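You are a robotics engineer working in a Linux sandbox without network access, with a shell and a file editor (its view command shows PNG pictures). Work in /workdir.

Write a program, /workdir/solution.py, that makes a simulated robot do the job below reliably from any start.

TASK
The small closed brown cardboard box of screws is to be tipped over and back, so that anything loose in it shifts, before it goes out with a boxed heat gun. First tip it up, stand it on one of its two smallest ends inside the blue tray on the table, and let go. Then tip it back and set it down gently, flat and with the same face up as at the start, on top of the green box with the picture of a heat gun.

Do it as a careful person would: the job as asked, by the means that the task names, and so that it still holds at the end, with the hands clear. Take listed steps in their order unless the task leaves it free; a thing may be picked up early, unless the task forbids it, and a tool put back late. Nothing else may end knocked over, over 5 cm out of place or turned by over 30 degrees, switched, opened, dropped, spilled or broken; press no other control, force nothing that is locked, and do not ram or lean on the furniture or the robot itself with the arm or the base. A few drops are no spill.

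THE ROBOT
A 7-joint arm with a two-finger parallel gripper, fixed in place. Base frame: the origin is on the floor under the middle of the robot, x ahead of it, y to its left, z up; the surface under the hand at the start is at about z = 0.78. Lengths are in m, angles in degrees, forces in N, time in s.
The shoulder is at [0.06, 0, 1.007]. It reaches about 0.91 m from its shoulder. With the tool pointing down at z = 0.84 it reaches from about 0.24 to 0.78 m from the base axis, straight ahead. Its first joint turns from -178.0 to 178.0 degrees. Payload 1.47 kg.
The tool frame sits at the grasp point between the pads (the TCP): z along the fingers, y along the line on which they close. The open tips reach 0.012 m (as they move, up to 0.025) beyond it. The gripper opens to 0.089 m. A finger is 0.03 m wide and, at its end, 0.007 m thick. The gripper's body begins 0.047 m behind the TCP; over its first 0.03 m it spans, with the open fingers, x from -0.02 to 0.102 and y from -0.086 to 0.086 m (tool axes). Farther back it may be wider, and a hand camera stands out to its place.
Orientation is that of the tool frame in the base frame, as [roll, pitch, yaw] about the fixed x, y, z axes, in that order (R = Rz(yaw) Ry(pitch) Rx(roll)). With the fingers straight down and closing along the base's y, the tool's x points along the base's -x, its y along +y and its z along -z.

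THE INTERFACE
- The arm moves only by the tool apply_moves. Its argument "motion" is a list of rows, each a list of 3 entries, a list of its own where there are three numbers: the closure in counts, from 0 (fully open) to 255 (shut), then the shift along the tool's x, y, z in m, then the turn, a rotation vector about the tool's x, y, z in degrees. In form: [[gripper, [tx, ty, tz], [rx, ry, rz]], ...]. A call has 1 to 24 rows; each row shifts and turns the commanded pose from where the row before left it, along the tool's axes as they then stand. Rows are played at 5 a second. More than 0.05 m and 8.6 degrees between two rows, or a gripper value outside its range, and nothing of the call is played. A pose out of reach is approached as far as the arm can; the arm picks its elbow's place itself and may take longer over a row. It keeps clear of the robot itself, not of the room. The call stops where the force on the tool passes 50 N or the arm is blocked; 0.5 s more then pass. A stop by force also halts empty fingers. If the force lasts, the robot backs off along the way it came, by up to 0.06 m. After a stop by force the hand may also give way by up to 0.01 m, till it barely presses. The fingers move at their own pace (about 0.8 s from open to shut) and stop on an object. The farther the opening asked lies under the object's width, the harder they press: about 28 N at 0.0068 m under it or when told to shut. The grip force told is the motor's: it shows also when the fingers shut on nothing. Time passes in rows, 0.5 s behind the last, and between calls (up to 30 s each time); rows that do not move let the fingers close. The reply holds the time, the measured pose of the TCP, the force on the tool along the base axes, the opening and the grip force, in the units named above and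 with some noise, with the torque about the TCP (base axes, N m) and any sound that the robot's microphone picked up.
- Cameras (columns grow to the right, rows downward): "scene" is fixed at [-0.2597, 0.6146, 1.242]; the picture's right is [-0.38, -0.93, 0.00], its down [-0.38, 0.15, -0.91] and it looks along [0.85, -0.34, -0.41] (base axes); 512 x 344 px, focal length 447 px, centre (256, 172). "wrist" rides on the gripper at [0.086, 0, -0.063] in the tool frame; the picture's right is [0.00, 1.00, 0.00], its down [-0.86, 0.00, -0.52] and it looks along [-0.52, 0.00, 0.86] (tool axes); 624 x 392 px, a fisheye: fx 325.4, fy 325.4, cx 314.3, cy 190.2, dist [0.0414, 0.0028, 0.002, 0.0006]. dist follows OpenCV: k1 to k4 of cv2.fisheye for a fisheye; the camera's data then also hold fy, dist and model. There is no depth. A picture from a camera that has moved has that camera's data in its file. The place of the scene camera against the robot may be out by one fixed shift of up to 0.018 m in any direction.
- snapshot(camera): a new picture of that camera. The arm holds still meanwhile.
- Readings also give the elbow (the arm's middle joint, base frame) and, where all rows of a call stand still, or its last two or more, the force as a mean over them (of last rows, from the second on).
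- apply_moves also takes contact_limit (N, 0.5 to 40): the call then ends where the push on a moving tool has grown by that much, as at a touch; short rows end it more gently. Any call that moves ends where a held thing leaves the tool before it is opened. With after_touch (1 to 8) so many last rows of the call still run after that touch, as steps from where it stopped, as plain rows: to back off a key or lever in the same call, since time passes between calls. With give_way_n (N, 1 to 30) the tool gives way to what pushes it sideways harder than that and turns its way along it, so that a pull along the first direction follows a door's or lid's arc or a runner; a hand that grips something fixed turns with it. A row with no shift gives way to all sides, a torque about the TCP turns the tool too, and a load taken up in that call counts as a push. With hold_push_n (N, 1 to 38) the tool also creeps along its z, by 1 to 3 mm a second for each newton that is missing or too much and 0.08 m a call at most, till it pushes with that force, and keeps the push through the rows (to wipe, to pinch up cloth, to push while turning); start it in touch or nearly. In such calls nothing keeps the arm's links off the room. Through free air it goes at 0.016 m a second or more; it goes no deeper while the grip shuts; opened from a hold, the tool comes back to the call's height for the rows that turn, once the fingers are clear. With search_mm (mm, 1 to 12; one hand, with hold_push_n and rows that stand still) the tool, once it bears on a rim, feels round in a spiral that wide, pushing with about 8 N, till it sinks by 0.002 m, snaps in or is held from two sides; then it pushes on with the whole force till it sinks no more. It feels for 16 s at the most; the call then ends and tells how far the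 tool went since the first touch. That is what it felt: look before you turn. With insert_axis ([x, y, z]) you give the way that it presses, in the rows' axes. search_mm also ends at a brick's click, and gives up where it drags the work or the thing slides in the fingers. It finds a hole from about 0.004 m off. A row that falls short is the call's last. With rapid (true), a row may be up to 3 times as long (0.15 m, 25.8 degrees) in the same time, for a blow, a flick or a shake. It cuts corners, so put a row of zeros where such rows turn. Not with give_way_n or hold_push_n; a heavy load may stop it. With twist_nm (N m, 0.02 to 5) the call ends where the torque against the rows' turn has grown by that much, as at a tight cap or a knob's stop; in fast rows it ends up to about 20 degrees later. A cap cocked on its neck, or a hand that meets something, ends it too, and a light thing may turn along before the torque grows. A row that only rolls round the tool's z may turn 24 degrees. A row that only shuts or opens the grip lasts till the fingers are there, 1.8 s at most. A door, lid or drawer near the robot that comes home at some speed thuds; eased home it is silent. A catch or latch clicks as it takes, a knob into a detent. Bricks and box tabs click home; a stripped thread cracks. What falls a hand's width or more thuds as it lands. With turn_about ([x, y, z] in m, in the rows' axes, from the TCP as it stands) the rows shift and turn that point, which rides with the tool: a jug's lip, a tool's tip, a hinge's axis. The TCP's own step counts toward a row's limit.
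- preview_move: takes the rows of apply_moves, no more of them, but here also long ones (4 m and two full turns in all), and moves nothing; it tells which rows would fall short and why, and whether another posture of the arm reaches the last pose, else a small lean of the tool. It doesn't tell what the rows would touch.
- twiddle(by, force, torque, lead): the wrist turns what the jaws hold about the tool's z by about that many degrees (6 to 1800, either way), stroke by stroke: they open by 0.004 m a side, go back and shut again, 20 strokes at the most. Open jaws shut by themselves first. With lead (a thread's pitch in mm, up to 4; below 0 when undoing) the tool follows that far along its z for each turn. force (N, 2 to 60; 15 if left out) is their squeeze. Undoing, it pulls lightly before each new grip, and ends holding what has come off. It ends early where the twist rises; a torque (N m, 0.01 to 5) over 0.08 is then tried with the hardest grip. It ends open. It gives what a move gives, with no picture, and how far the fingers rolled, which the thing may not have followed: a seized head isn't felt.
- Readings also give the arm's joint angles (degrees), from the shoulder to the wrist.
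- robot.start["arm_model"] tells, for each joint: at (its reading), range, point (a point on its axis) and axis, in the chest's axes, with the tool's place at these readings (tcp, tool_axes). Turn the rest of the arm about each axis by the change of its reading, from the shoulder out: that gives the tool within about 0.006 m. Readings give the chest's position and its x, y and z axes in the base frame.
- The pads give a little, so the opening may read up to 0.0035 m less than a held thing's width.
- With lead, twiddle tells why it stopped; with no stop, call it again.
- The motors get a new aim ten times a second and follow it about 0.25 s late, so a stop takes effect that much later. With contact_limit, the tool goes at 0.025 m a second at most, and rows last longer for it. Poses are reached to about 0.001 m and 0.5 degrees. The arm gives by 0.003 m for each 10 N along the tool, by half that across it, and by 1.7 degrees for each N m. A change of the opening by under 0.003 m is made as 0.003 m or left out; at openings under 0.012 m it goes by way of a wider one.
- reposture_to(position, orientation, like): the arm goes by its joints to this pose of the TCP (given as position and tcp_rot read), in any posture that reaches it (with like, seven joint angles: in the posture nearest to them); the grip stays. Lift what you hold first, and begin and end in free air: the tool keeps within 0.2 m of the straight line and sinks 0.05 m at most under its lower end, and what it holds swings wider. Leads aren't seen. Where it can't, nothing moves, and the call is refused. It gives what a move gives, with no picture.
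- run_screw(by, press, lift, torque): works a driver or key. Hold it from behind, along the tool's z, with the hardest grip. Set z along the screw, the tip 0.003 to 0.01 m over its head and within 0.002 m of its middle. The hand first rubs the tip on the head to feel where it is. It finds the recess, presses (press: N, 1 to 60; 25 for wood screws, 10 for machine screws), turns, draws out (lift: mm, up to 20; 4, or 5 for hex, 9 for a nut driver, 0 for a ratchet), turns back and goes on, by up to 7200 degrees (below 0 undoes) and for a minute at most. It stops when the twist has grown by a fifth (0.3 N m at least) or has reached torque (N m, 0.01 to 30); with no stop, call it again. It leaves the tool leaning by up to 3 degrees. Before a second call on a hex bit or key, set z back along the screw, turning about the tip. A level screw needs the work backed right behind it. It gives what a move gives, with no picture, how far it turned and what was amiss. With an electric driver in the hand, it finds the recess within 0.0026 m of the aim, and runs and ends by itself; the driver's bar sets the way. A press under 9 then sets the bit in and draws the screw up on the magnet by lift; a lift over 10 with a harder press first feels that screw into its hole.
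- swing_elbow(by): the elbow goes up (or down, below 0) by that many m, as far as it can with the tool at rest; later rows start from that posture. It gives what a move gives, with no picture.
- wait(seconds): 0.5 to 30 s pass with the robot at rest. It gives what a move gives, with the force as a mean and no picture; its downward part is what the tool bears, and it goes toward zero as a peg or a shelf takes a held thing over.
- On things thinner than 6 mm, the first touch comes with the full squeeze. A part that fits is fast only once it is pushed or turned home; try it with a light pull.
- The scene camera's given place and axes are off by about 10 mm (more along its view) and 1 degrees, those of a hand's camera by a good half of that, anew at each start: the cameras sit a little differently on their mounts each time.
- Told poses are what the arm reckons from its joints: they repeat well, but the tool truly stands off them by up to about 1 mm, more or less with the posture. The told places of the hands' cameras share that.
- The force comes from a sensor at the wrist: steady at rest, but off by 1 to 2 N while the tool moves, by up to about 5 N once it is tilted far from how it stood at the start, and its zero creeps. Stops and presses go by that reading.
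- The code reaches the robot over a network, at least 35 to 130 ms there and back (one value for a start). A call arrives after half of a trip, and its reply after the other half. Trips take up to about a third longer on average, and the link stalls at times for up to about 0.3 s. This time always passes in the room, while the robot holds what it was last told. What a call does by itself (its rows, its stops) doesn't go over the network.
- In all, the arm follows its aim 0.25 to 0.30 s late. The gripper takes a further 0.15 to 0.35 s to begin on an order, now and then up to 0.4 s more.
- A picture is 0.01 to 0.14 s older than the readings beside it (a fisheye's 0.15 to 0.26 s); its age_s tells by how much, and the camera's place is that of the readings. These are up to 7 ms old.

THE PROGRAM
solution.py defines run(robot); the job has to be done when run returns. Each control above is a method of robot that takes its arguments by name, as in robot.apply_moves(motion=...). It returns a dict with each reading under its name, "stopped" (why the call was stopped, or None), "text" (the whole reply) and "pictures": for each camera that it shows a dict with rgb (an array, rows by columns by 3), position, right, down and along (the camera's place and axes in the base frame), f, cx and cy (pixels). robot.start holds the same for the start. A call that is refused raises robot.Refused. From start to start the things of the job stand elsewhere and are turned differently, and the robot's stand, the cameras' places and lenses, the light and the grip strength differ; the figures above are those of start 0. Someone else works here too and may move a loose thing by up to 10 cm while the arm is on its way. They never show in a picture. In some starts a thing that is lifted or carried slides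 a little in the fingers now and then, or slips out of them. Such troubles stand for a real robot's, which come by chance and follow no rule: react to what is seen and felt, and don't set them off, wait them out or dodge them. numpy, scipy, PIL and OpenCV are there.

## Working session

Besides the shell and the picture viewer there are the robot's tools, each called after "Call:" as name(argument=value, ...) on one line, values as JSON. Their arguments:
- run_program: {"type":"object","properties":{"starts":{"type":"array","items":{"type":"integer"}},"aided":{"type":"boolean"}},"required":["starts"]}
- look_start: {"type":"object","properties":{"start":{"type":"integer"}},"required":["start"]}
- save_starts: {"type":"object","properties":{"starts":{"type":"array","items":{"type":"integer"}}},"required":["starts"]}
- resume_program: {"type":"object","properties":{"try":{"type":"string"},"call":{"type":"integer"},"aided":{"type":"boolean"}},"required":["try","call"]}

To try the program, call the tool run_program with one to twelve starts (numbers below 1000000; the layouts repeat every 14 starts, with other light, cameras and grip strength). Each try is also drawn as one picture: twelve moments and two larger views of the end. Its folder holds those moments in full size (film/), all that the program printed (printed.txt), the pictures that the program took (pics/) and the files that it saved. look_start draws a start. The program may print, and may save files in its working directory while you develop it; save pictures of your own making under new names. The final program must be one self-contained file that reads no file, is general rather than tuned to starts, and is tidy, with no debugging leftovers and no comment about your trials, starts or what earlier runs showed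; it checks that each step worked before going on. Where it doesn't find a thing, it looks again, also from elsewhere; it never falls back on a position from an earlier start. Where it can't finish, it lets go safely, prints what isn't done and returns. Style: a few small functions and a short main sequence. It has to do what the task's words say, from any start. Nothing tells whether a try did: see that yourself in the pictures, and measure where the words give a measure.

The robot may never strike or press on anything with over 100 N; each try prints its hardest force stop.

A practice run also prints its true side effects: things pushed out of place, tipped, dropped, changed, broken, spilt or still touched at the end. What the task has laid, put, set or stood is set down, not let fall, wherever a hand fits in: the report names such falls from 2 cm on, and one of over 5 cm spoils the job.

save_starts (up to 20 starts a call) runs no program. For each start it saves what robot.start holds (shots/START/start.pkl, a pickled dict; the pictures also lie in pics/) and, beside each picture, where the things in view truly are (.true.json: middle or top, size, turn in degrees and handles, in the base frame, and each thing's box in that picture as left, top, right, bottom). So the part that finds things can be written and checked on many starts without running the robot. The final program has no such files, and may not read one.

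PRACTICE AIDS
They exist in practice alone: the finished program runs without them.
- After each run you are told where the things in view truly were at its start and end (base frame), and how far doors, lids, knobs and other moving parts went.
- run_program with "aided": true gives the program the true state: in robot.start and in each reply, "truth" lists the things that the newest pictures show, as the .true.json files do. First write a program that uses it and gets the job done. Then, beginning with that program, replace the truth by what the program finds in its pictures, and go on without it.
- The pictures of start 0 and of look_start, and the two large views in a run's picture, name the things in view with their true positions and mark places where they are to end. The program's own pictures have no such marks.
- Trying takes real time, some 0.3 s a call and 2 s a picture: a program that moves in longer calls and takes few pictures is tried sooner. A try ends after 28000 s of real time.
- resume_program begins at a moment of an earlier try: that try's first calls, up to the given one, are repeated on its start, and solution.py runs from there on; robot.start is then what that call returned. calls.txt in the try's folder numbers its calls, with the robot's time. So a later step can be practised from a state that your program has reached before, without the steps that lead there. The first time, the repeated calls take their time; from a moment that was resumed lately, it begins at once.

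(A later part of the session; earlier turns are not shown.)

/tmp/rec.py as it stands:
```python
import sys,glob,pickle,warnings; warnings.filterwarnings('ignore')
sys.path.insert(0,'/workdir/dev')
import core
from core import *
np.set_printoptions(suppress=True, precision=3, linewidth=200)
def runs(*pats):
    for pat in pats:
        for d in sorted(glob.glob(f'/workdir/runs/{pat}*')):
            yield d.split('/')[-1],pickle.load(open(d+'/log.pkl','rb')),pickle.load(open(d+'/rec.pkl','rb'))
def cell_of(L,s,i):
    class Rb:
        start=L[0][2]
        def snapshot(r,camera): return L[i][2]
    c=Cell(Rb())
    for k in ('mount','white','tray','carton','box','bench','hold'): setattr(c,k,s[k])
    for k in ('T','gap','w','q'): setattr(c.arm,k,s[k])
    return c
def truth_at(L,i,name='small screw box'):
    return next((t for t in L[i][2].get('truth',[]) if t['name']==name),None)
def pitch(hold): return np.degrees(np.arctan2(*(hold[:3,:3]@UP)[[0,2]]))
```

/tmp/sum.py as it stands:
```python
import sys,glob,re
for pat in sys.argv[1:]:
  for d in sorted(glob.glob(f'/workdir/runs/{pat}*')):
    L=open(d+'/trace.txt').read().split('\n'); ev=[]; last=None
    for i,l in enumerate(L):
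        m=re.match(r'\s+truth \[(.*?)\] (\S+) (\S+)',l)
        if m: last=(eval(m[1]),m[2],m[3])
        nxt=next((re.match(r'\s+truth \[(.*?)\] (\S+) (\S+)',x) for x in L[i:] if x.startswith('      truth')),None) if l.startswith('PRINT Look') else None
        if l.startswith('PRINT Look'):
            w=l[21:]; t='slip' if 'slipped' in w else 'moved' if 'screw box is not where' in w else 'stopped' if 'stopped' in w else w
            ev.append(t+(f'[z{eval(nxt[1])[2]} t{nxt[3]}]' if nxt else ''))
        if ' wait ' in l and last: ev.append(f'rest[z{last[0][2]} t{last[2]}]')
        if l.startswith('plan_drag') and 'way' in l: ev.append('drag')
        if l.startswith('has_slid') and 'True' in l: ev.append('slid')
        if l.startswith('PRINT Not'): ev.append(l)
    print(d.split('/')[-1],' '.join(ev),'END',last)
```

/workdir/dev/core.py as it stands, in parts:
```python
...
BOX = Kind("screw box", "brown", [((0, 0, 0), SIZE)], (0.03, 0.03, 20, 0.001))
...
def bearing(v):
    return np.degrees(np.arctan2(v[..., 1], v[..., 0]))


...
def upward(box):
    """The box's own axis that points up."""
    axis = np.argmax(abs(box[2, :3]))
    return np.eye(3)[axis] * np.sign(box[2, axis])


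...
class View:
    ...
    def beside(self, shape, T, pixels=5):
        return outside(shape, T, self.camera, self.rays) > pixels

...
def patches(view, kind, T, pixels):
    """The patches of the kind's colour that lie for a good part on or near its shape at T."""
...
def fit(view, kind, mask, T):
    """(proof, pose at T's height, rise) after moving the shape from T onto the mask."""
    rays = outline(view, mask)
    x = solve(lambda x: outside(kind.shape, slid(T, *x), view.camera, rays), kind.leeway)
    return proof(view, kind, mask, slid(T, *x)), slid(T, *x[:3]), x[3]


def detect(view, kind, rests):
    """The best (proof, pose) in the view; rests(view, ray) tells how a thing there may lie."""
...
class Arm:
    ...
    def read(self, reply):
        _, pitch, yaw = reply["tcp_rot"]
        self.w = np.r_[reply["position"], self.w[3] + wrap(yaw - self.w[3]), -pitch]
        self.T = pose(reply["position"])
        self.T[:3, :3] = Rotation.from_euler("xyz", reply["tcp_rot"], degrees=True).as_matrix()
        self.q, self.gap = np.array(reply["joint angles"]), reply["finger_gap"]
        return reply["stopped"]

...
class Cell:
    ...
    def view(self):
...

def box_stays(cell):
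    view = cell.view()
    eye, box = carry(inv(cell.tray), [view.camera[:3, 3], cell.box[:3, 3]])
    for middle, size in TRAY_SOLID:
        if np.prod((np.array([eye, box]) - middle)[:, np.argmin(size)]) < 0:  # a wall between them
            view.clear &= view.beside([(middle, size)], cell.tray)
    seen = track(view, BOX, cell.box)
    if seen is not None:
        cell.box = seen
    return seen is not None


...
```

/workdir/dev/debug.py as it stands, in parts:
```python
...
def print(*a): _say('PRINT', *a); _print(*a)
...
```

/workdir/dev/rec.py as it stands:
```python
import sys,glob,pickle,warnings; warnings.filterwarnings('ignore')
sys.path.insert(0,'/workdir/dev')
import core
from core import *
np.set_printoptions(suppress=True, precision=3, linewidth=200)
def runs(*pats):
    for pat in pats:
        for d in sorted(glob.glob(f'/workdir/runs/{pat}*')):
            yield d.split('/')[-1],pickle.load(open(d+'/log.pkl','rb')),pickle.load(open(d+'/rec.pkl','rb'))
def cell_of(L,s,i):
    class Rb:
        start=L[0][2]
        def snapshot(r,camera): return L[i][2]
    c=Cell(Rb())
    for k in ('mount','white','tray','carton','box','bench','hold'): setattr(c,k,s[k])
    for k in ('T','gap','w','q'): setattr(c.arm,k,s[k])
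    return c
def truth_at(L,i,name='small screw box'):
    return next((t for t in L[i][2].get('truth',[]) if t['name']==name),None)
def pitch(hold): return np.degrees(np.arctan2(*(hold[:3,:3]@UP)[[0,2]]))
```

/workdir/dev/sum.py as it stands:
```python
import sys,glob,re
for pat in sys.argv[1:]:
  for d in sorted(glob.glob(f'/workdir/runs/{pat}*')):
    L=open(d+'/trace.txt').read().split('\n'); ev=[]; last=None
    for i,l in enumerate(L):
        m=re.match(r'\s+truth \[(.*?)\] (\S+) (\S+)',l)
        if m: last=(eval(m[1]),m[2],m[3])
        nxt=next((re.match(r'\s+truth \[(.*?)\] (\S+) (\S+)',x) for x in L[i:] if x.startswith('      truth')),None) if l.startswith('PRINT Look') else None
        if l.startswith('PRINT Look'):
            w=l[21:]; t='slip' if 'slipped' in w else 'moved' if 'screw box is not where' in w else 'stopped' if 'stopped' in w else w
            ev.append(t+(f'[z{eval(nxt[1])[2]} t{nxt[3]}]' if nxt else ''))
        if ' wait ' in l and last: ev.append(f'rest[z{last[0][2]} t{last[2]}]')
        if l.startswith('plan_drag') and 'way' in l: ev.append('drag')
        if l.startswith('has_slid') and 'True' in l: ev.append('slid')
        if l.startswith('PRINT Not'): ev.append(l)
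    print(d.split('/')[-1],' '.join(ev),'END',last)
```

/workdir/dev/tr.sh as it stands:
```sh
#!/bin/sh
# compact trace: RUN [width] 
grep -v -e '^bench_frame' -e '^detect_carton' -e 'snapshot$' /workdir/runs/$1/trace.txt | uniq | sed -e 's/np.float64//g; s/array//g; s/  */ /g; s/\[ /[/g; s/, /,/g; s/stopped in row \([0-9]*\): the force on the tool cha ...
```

```bash
cd /workdir; python3 dev/sum.py 015; cut -c1-150 runs/015_start73/trace.txt | grep -v truth; sh dev/tr.sh 015_start76 170 | tail -130 | grep -v '^ truth' | head -75
```

```text
015_start66 rest[z0.834 t90] rest[z0.877 t0] END ((0.692, 0.034, 0.877), '64.0', '0')
015_start72 rest[z0.834 t90] rest[z0.877 t0] END ((0.611, -0.021, 0.877), '-166.0', '0')
015_start73 PRINT Not done: standing the screw box in the tray and laying it on the heat gun box; the heat gun box was not found. END ((0.246, 0.533, 0.797), '57.0', '0')
015_start74 moved[z0.797 t0] drag rest[z0.834 t90] rest[z0.877 t0] END ((0.552, 0.219, 0.877), '-96.0', '0')
015_start75 rest[z0.834 t90] rest[z0.877 t0] END ((0.675, -0.008, 0.877), '-136.0', '0')
015_start76 rest[z0.797 t0] slip[z0.801 t180] drag rest[z0.797 t180] slip[z0.801 t0] rest[z0.801 t0] moved[z0.801 t0] rest[z0.834 t90] the screw box was not found.[z0.834 t90] PRINT Not done: standing the screw box in the tray and laying it on the heat gun box; the screw box was not found. END ((0.415, 0.497, 0.834), '62.0', '90')
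015_start77 slid rest[z0.797 t0] slip[z0.797 t0] drag rest[z0.834 t90] slip[z0.801 t0] rest[z0.877 t0] END ((0.49, 0.201, 0.877), '115.0', '0')
015_start78 rest[z0.834 t90] rest[z0.877 t0] END ((0.56, 0.046, 0.877), '-112.0', '0')
015_start79 rest[z0.797 t0] drag rest[z0.797 t0] drag drag slip[z0.797 t0] rest[z0.834 t90] rest[z0.877 t0] END ((0.684, 0.085, 0.877), '66.0', '0')
015_start80 rest[z0.834 t90] rest[z0.877 t0] END ((0.692, 0.032, 0.877), '62.0', '0')
015_start81 moved[z0.797 t0] drag slid rest[z0.797 t0] rest[z0.834 t90] rest[z0.877 t0] END ((0.531, 0.309, 0.877), '93.0', '0')
015_start82 rest[z0.797 t0] rest[z0.834 t90] rest[z0.877 t0] END ((0.579, 0.176, 0.877), '78.0', '0')
   #1 apply 5  1.9 [0.1296, 0.3736, 1.1199] [180.0, 0.0, -179.9] [78, -18, 1, 110, 0, 88, -101] F [0.2, 0.2, -0.2] 0.0887 0.1  
   #2 repos 0  4.3 [0.3384, 0.2582, 1.1205] [-179.9, -10.2, 72.8] [41, -26, -1, 119, 5, 78, -34] F [0.1, 0.0, -0.1] 0.0887 0.0  
   #3 apply 8  6.5 [0.4936, 0.3155, 1.0792] [179.9, -30.9, 98.0] [42, 2, -18, 102, 32, 69, -84] F [-0.1, 0.0, -0.5] 0.0887 0.1  
   #4 snapshot
   #5 apply 18  11.3 [0.3967, 0.4025, 1.0805] [179.7, -31.2, -11.7] [34, 0, 28, 104, -32, 69, 84] F [-0.1, 0.6, -0.6] 0.0887 0.0  
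   #6 snapshot
calibrate () -> (T([ 0.0026 -0.0027  0.0062] rv[-0.3  0.5 -0. ]), T([0.4807 0.3884 0.84  ] rv[ 0.   0.  21.5]))  0.1s
detect_carton () -> (0.330, T([0.169  0.5232 0.82  ] rv[ 0.  0. 28.]))  0.1s
detect_carton () -> (0.359, T([0.5535 0.07   0.82  ] rv[   0.    0. -140.]))  0.1s
   #7 apply 15  15.7 [0.1753, 0.4508, 1.0807] [-179.7, -31.2, 75.3] [68, -25, 7, 135, 5, 39, -4] F [-0.3, 0.0, -0.5] 0.0887 0.1  
   #8 snapshot
detect_carton () -> (0.348, T([-0.1967  0.6862  0.82  ] rv[  0.   0. 100.]))  0.1s
   #9 apply 20  20.7 [0.5399, 0.0879, 1.0809] [-179.9, -30.8, 10.4] [29, -21, -16, 130, -10, 39, 7] F [-0.5, 0.6, -0.5] 0.0887 0.1  
   #10 snapshot
detect_carton () -> (0.751, T([0.6933 0.1974 0.82  ] rv[   0.    0. -136.]))  0.1s
   #11 apply 11  23.9 [0.3464, 0.2609, 1.0781] [179.7, -31.1, 42.5] [46, -42, -3, 146, -4, 44, 3] F [-0.4, 0.6, -0.7] 0.0887 0.0  
   #12 snapshot
detect_carton () -> (0.636, T([0.6944 0.1976 0.82  ] rv[   0.    0. -136.]))  0.1s
   #13 apply 19  28.8 [0.0245, 0.6255, 1.0803] [-179.9, -31.1, 93.3] [69, 7, 26, 103, -5, 40, 3] F [0.1, 0.1, -0.5] 0.0887 0.0  
   #14 snapshot
detect_carton () -> (0.451, T([-0.286  0.788  0.82 ] rv[  0.   0. 116.]))  0.1s
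   #15 apply 12  32.3 [-0.2542, 0.7152, 1.0796] [-179.9, -31.0, 113.6] [103, 48, 25, 43, -22, 61, 8] F [0.1, -0.3, -0.2] 0.0887 0.0  
   #16 snapshot
detect_carton () -> (0.503, T([-0.5653  0.7005  0.82  ] rv[0. 0. 8.]))  0.1s
   #17 apply 22  37.8 [0.2526, 0.304, 1.082] [-179.8, -31.0, 51.0] [64, -48, -3, 148, -10, 49, 14] F [-0.4, 0.4, -0.8] 0.0887 0.0  
   #18 apply 22  42.9 [0.7129, -0.0696, 1.0848] [179.6, -31.5, -6.0] [36, 17, -48, 94, 20, 43, -12] F [-0.2, 0.6, -0.7] 0.0887 0.0  
   #19 snapshot
detect_carton () -> (0.437, T([0.7448 0.1477 0.82  ] rv[ 0.  0. 48.]))  0.1s
search TROUBLE the heat gun box was not found
let_go () -> None  0.0s
PRINT Not done: standing the screw box in the tray and laying it on the heat gun box; the heat gun box was not found.
name_faces () -> T([0.3767 0.5525 0.8015] rv[0. 0. 96.8]) last T([0.2806 0.5527 0.944 ] rv[-179.9 0.1 89. ]) fell True 0.0s
plan_transfer (tray_spots/0.95) -> None 0.0s
plan_transfer (tray_spots/0.00) -> (G(front[-0. -1. -0.] tilt 30.0 carry 30.0 up[0. 0. 1.] w0.07),way) 1.5s
 #91 10 205.4 [0.3763,0.5524,0.9406] [179.9,-30.3,6.7]  0.0889 0.0 
track  -> T([0.377 0.5533 0.8015] rv[0. 0. 96.4]) proof 0.95 0.1s
 #93 3 206.9 [0.3769,0.5536,0.9396] [-179.8,-29.8,6.6]  0.0889 0.1 
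 #94 7 6 213.2 [0.3768,0.5533,0.8126] [-179.8,-29.8,6.2]  0.0889 0.1 
 #95 6 215.7 [0.3772,0.5533,0.8133] [-179.9,-29.9,6.2]  0.0669 21.6 
 #96 5 217.4 [0.3774,0.5535,0.8332] [179.9,-30.2,6.3]  0.0669 22.1 
 #97 7 220.4 [0.399,0.5048,0.8327] [-180.0,-29.9,-28.0]  0.0669 21.9 
has_slid () -> False T([-0.006 0. 0.0101] rv[-150.1 0. -90.2]) 0.0s
 #99 4 8 222.1 [0.4,0.5044,0.8335] [-180.0,-29.9,-28.5]  0.0669 21.1 
 #100 13 2.5 225.4 [0.399,0.5045,0.8134] [-180.0,-29.9,-28.5]  0.0669 21.5 
 #101 13 2.5 226.8 [0.4,0.5045,0.8131] [-180.0,-29.9,-28.0]  0.0669 21.8 TOUCH 4
 #102 6 229.1 [0.4,0.5045,0.8131] [-180.0,-29.9,-28.0]  0.0889 0.0 
 #103 11 231.9 [0.3996,0.5043,0.9402] [-180.0,-29.9,-28.0]  0.0889 0.0 
 #104 wait 0 234.1 [0.3997,0.5042,0.9399] [-180.0,-29.9,-28.0]  0.0889 0.0 
track  -> T([0.4003 0.5059 0.8015] rv[0. 0. 62.]) proof 0.89 0.1s
plan_transfer (tray_spots/0.95) -> (G(front[0. 1. 0.] tilt -30.0 carry -30.0 up[0. 1. 0.] w0.07),way) 0.5s
 #106 15 238.5 [0.3866,0.5126,0.9398] [-179.9,2.2,68.8]  0.0889 0.0 
 #107 15 242.2 [0.3756,0.5191,0.94] [-180.0,30.1,151.7]  0.0889 0.1 
track  -> T([0.4049 0.5052 0.8015] rv[0. 0. 61.5]) proof 0.93 0.1s
 #109 3 243.8 [0.3803,0.5188,0.9399] [-180.0,30.1,151.7]  0.0889 0.1 
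 #110 7 6 250.0 [0.3801,0.5187,0.8122] [180.0,30.1,151.2]  0.0889 0.1 
 #111 6 252.5 [0.3801,0.5189,0.8127] [180.0,30.1,151.2]  0.0665 21.4 
 #112 12 255.5 [0.3802,0.5183,0.9539] [-180.0,30.0,151.2]  0.0665 21.7 
 #113 4 257.5 [0.3304,0.5418,0.9556] [180.0,29.8,151.8]  0.0665 21.4 
has_slid () -> False T([-0.0189 -0.0001 0.0239] rv[-149.9 0.1 89.8]) 0.1s
track (blue tray) -> None proof 0.76 0.1s
PRINT Looking again: the place for the screw box is not where it was.
 #115 5 259.6 [0.4056,0.5123,0.9552] [-179.7,30.1,167.1]  0.0581 0.1 stopped in row 4: the held thing left the tool; the commanded pose is ['heard: thud','stopped in row 
 #116 6 262.1 [0.4054,0.5124,0.9551] [-179.7,30.0,167.1]  0.0889 0.0 
let_go () -> None 0.3s
 #117 13 265.3 [0.2715,0.3148,1.1199] [-180.0,0.0,167.2]  0.0889 0.1 
 #118 repos 0 267.9 [0.2393,0.3347,1.1201] [-179.9,-9.9,91.7]  0.0889 0.0 
 #119 8 270.2 [0.3153,0.4784,1.0798] [-179.8,-31.2,62.1]  0.0889 0.1 
search (blue tray) -> (T([0.3536 0.5485 0.84 ] rv[0. 0. 118.]),.) 0.3s
 #121 11 273.4 [0.4629,0.2614,1.0818] [179.8,-30.9,33.1]  0.0889 0.0 
search (heat gun box) -> (T([0.5328 0.3092 0.82 ] rv[0. 0. -136.]),.) 0.2s
 #123 10 276.5 [0.3399,0.4533,1.0794] [179.6,-31.1,58.2]  0.0889 0.0 
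search  -> (T([0.4017 0.5132 0.8015] rv[0. 0. 69.3]),.) 0.8s
name_faces () -> T([0.4017 0.5132 0.8015] rv[0. 0. 69.3]) last T([0.3813 0.5206 0.9441] rv[0.2 -0. 67.1]) fell True 0.0s
plan_transfer (tray_spots/0.95) -> (G(front[-0. -1. -0.] tilt 30.0 carry 30.0 up[0. 1. 0.] w0.07),way) 0.4s
 #125 14 281.4 [0.3757,0.5239,0.9402] [-179.9,-29.6,-20.8]  0.0889 0.0 
track  -> T([0.4023 0.5139 0.8015] rv[0. 0. 68.8]) proof 0.95 0.1s
 #127 3 282.9 [0.3756,0.5239,0.9404] [-179.8,-30.1,-21.2]  0.0889 0.2 
 #128 7 6 289.1 [0.3766,0.5237,0.8115] [179.5,-30.2,-20.9]  0.0889 0.1 
 #129 6 291.6 [0.3764,0.5237,0.812] [179.6,-30.2,-20.9]  0.0669 21.0 
 #130 12 294.6 [0.3768,0.5232,0.9544] [-179.9,-30.1,-21.2]  0.0669 21.8 
 #131 14 298.8 [0.3929,0.5113,0.955] [-179.8,-30.4,75.8]  0.0669 21.9 
 #132 13 302.1 [0.4067,0.5012,0.9545] [-179.5,-30.0,151.5]  0.0669 21.5 
has_slid () -> False T([0.0187 -0.0003 0.023 ] rv[-149.8 0.2 -89.7]) 0.1s
 #134 15 8 307.4 [0.4064,0.502,0.8818] [179.7,0.1,151.8]  0.0669 21.3 
 #135 14 8 310.9 [0.4063,0.5013,0.8822] [-179.8,59.5,151.9]  0.0669 21.3 
 #136 13 2.5 314.1 [0.4047,0.5017,0.8628] [-179.9,59.9,152.3]  0.0669 21.5 
 #137 13 2.5 315.3 [0.4066,0.5015,0.8629] [180.0,59.9,151.7]  0.0669 21.5 TOUCH 3
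 #138 6 317.8 [0.4066,0.5015,0.863] [-179.9,59.4,151.8]  0.0889 0.0 
 #139 8 320.1 [0.4068,0.5008,0.939] [-179.9,59.4,151.8]  0.0889 0.2 
 #140 wait 0 322.2 [0.4067,0.5008,0.9388] [-179.9,59.4,151.8]  0.0889 0.1 
track  -> None proof 0.90 0.1s
 #142 24 328.0 [0.3686,0.4316,1.0795] [179.6,-31.3,54.8]  0.0889 0.1 
 #144 14 332.9 [0.1192,0.6665,1.081] [-179.9,-30.9,84.6]  0.0889 0.0 
 #146 20 337.9 [0.4782,0.2722,1.0787] [-179.6,-31.0,33.2]  0.0889 0.1 
 #148 9 341.4 [0.37,0.4413,1.0794] [179.7,-30.8,54.9]  0.0889 0.0 
 #150 5 344.1 [0.2981,0.4587,1.0794] [-179.9,-31.2,62.6]  0.0889 0.1 
 #152 5 346.4 [0.3701,0.4312,1.0806] [-179.9,-31.1,54.5]  0.0889 0.0 
 #154 16 351.8 [0.6385,0.1185,1.0809] [179.9,-30.8,11.5]  0.0889 0.0 
search TROUBLE the screw box was not found
PRINT Looking again: the screw box was not found.
let_go () -> None 0.0s
 #156 10 355.2 [0.4316,0.0772,1.1198] [179.9,-0.3,11.6]  0.0889 0.0 
 #157 repos 0 357.3 [0.2391,0.3351,1.1205] [179.8,-10.2,91.9]  0.0889 0.1 
 #158 8 359.6 [0.3153,0.4773,1.079] [-179.9,-30.6,62.0]  0.0889 0.1 
search (blue tray) -> (T([0.3535 0.5484 0.84 ] rv[0. 0. 118.]),.) 0.3s
 #160 11 362.9 [0.4658,0.2655,1.0799] [-179.9,-31.1,33.2]  0.0889 0.0 
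```

```bash
cd /workdir/dev; export OMP_NUM_THREADS=1; python3 sheet3.py green 015_start73:4,6,8,10,12,14,16,18
```

```text
(no output)
```

View /workdir/dev/v.png

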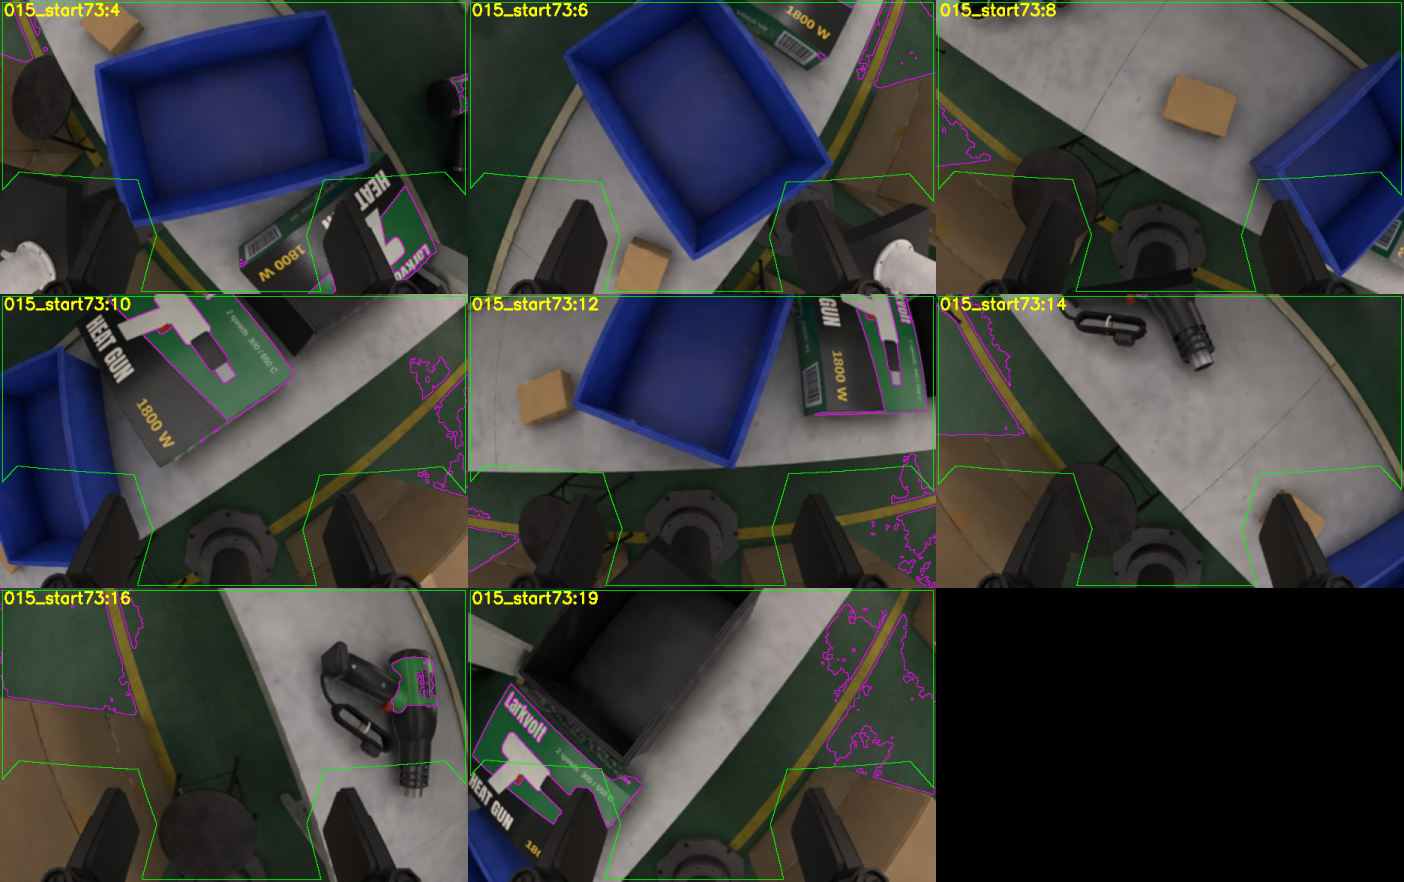

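```bash
cd /workdir/dev; export OMP_NUM_THREADS=1; grep -A1 -e '#138 ' -e '#141 ' -e '#114 ' ../runs/015_start76/trace.txt | cut -c1-150; python3 sheet3.py x1.5 brown 015_start76:114,141,143,149,151,153; python3 replay.py 015
```

```text
   #114 snapshot
      truth [0.353, 0.53, 0.944] -118.0 0 in tool [-0.016  0.     0.023]
--
   #138 apply 6  317.8 [0.4066, 0.5015, 0.863] [-179.9, 59.4, 151.8] [61, 46, 19, 83, -69, 88, -48] F [0.1, 0.0, -0.6] 0.0889 0.0  
      truth [0.415, 0.497, 0.834] 62.0 90 in tool [0.02  0.    0.023]
--
   #141 snapshot
      truth [0.415, 0.497, 0.834] 62.0 90 in tool [0.086 0.001 0.061]
015_start66 10; 015_start72 10; 015_start73 1; 015_start74 16; 015_start75 10; 015_start76 37; 015_start77 26; 015_start78 10; 015_start79 33; 015_start80 10; 015_start81 22; 015_start82 15; 
```

View /workdir/dev/v.png

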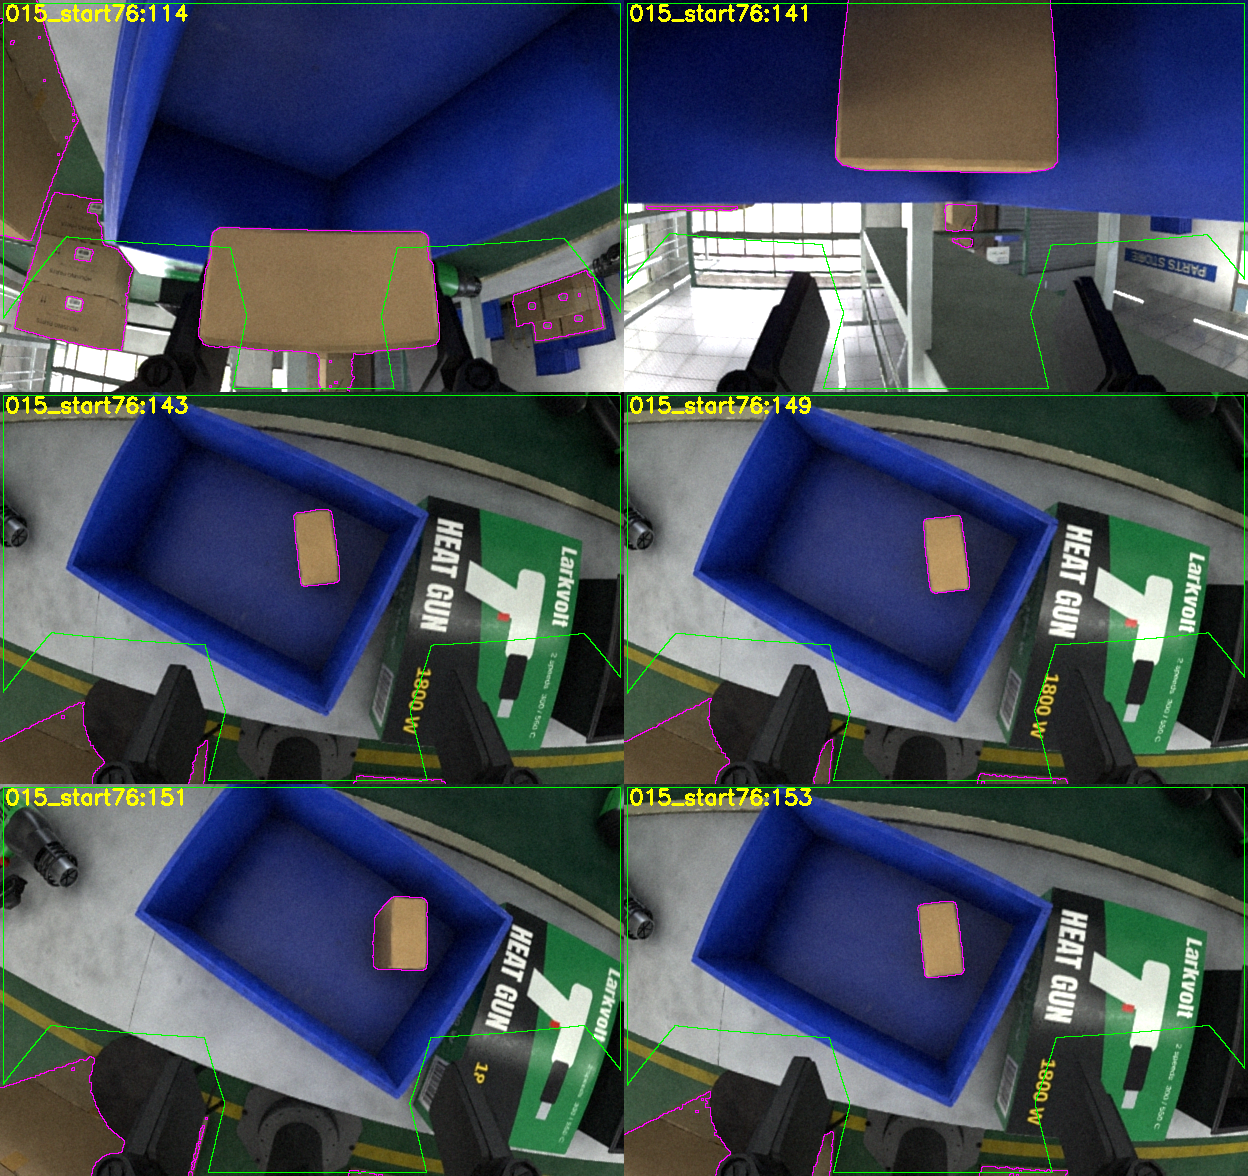

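```bash
cd /workdir/dev; export OMP_NUM_THREADS=1; cat > /tmp/a.py <<'E'
import sys; sys.path.insert(0,'/workdir/dev')
from rec import *
run,L,R=next(runs('015_start76')); a=[r for r in R if r[0]=='box_stays' and r[2]['i']==141][0][1]
print(truth_at(L,143),a['mount'])
for i in (141,143,149,151,153):
    c=cell_of(L,a,i); c.arm.read(L[i-1][2]); v=c.view()
    s,T=detect(v,BOX,c.box_rests); print(i,s,None if T is None else (T[:3,3],upward(T)))
    print('   from known',[(x if np.ndim(x)==0 else (x[:3,3],bearing(x[:3,0]))) for x in fit(v,BOX,patches(v,BOX,a['box'],10),a['box'])])
print(a['box'][:3,3],bearing(a['box'][:3,0]))
for i in (153,):
    m=patches(v,BOX,a['box'],10); print(m.sum(), (~v.beside(BOX.shape,a['box'],0)).sum())
E
python3 /tmp/a.py; grep -h -e calibrate ../runs/015_start76/trace.txt; grep -B1 -A1 '^search' ../runs/015_start76/trace.txt | grep -v '#\|^--' | cut -c1-110 | head -30
```

```text
{'name': 'small screw box', 'centre': [0.415, 0.497, 0.834], 'size': [0.07, 0.1, 0.035], 'yaw': 62.0, 'tilt': 90, 'foot_top_z': [0.784, 0.884]} [[ 1.    -0.    -0.006 -0.   ]
 [ 0.     1.     0.001 -0.006]
 [ 0.006 -0.001  1.    -0.003]
 [ 0.     0.     0.     1.   ]]
141 0.9115883708000183 (array([0.418, 0.498, 0.834]), array([0., 1., 0.]))
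   from known [np.float64(0.9012067914009094), (array([0.415, 0.499, 0.834]), np.float64(-135.4899505447724)), np.float64(0.0027243783781315824)]
143 0.9613670110702515 (array([0.313, 0.173, 0.815]), array([-1., -0., -0.]))
   from known [np.float64(0.9267770051956177), (array([0.416, 0.497, 0.834]), np.float64(-118.87050355097828)), np.float64(0.006822713642190896)]
149 0.9631079435348511 (array([0.313, 0.187, 0.815]), array([-1., -0., -0.]))
   from known [np.float64(0.9254312515258789), (array([0.416, 0.497, 0.834]), np.float64(-118.68806263155741)), np.float64(0.006458570179957463)]
151 0.9486016035079956 (array([0.417, 0.496, 0.834]), array([0., 1., 0.]))
   from known [np.float64(0.9486016035079956), (array([0.417, 0.496, 0.834]), np.float64(-119.33761314549584)), np.float64(7.572665557312133e-06)]
153 0.9633283019065857 (array([0.314, 0.174, 0.815]), array([-1., -0., -0.]))
   from known [np.float64(0.9258662462234497), (array([0.416, 0.497, 0.834]), np.float64(-119.188079433868)), np.float64(0.006963679033459358)]
[0.416 0.496 0.834] -118.64562118996696
3040 2721
calibrate () -> (T([-0.0001 -0.006  -0.0034] rv[-0.  -0.4  0. ]), T([0.3532 0.548  0.84  ] rv[  0.    0.  -62.1]))  0.1s
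detect_carton () -> (0.931, T([0.5329 0.3061 0.82  ] rv[   0.    0. -136.]))  0.1s
search (heat gun box) -> (T([0.5329 0.3061 0.82  ] rv[   0.    0. -136.]), .)  0.2s
      truth [0.126, 0.694, 0.797] -135.0 0 in tool [-0.119  0.007  0.26 ]
search (screw box) -> (T([0.1254 0.6956 0.7975] rv[ 0.   0.  44.3]), .)  0.3s
plan_transfer (tray_spots/0.95) -> None  0.0s
      truth [0.376, 0.463, 0.801] -106.0 180 in tool [-0.131  0.06   0.247]
search (blue tray) -> (T([0.3534 0.5478 0.84  ] rv[  0.    0.  117.9]), .)  0.3s
detect_carton () -> (0.907, T([0.5344 0.3087 0.82  ] rv[   0.    0. -136.]))  0.1s
search (heat gun box) -> (T([0.5344 0.3087 0.82  ] rv[   0.    0. -136.]), .)  0.3s
      truth [0.376, 0.463, 0.801] -106.0 180 in tool [-0.075  0.001  0.28 ]
search (screw box) -> (T([0.3763 0.4643 0.8015] rv[ 0.   0.  73.1]), .)  1.4s
name_faces () -> T([0.3763 0.4643 0.8015] rv[180.    0.   73.1]) last T([0.3183 0.5273 0.9434] rv[-0.3 -0.3 54
      truth [0.382, 0.5, 0.801] -106.0 180 in tool [-0.076 -0.001  0.28 ]
search (screw box) -> (T([0.3826 0.5015 0.8015] rv[ 0.   0.  73.3]), .)  1.0s
name_faces () -> T([0.3826 0.5015 0.8015] rv[180.    0.   73.3]) last T([0.3839 0.5016 0.8013] rv[180.   0.  7
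      truth [0.376, 0.552, 0.801] -83.0 0 in tool [-0.062  0.02   0.287]
search (blue tray) -> (T([0.3535 0.5483 0.84  ] rv[  0.    0.  -62.1]), .)  0.4s
detect_carton () -> (0.935, T([0.5309 0.3058 0.82  ] rv[   0.    0. -136.]))  0.1s
search (heat gun box) -> (T([0.5309 0.3058 0.82  ] rv[   0.    0. -136.]), .)  0.2s
      truth [0.376, 0.552, 0.801] -83.0 0 in tool [-0.075 -0.001  0.28 ]
search (screw box) -> (T([0.3767 0.5525 0.8015] rv[  0.    0.  -83.2]), .)  1.4s
name_faces () -> T([0.3767 0.5525 0.8015] rv[ 0.   0.  96.8]) last T([0.2806 0.5527 0.944 ] rv[-179.9    0.1  
      truth [0.402, 0.513, 0.801] -110.0 0 in tool [-0.084  0.061  0.275]
search (blue tray) -> (T([0.3536 0.5485 0.84  ] rv[  0.   0. 118.]), .)  0.3s
detect_carton () -> (0.920, T([0.5328 0.3092 0.82  ] rv[   0.    0. -136.]))  0.1s
search (heat gun box) -> (T([0.5328 0.3092 0.82  ] rv[   0.    0. -136.]), .)  0.2s
      truth [0.402, 0.513, 0.801] -110.0 0 in tool [-0.072  0.019  0.282]
search (screw box) -> (T([0.4017 0.5132 0.8015] rv[ 0.   0.  69.3]), .)  0.8s
name_faces () -> T([0.4017 0.5132 0.8015] rv[ 0.   0.  69.3]) last T([0.3813 0.5206 0.9441] rv[ 0.2 -0.  67.1]
      truth [0.415, 0.497, 0.834] 62.0 90 in tool [-0.25  -0.416  0.138]
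```

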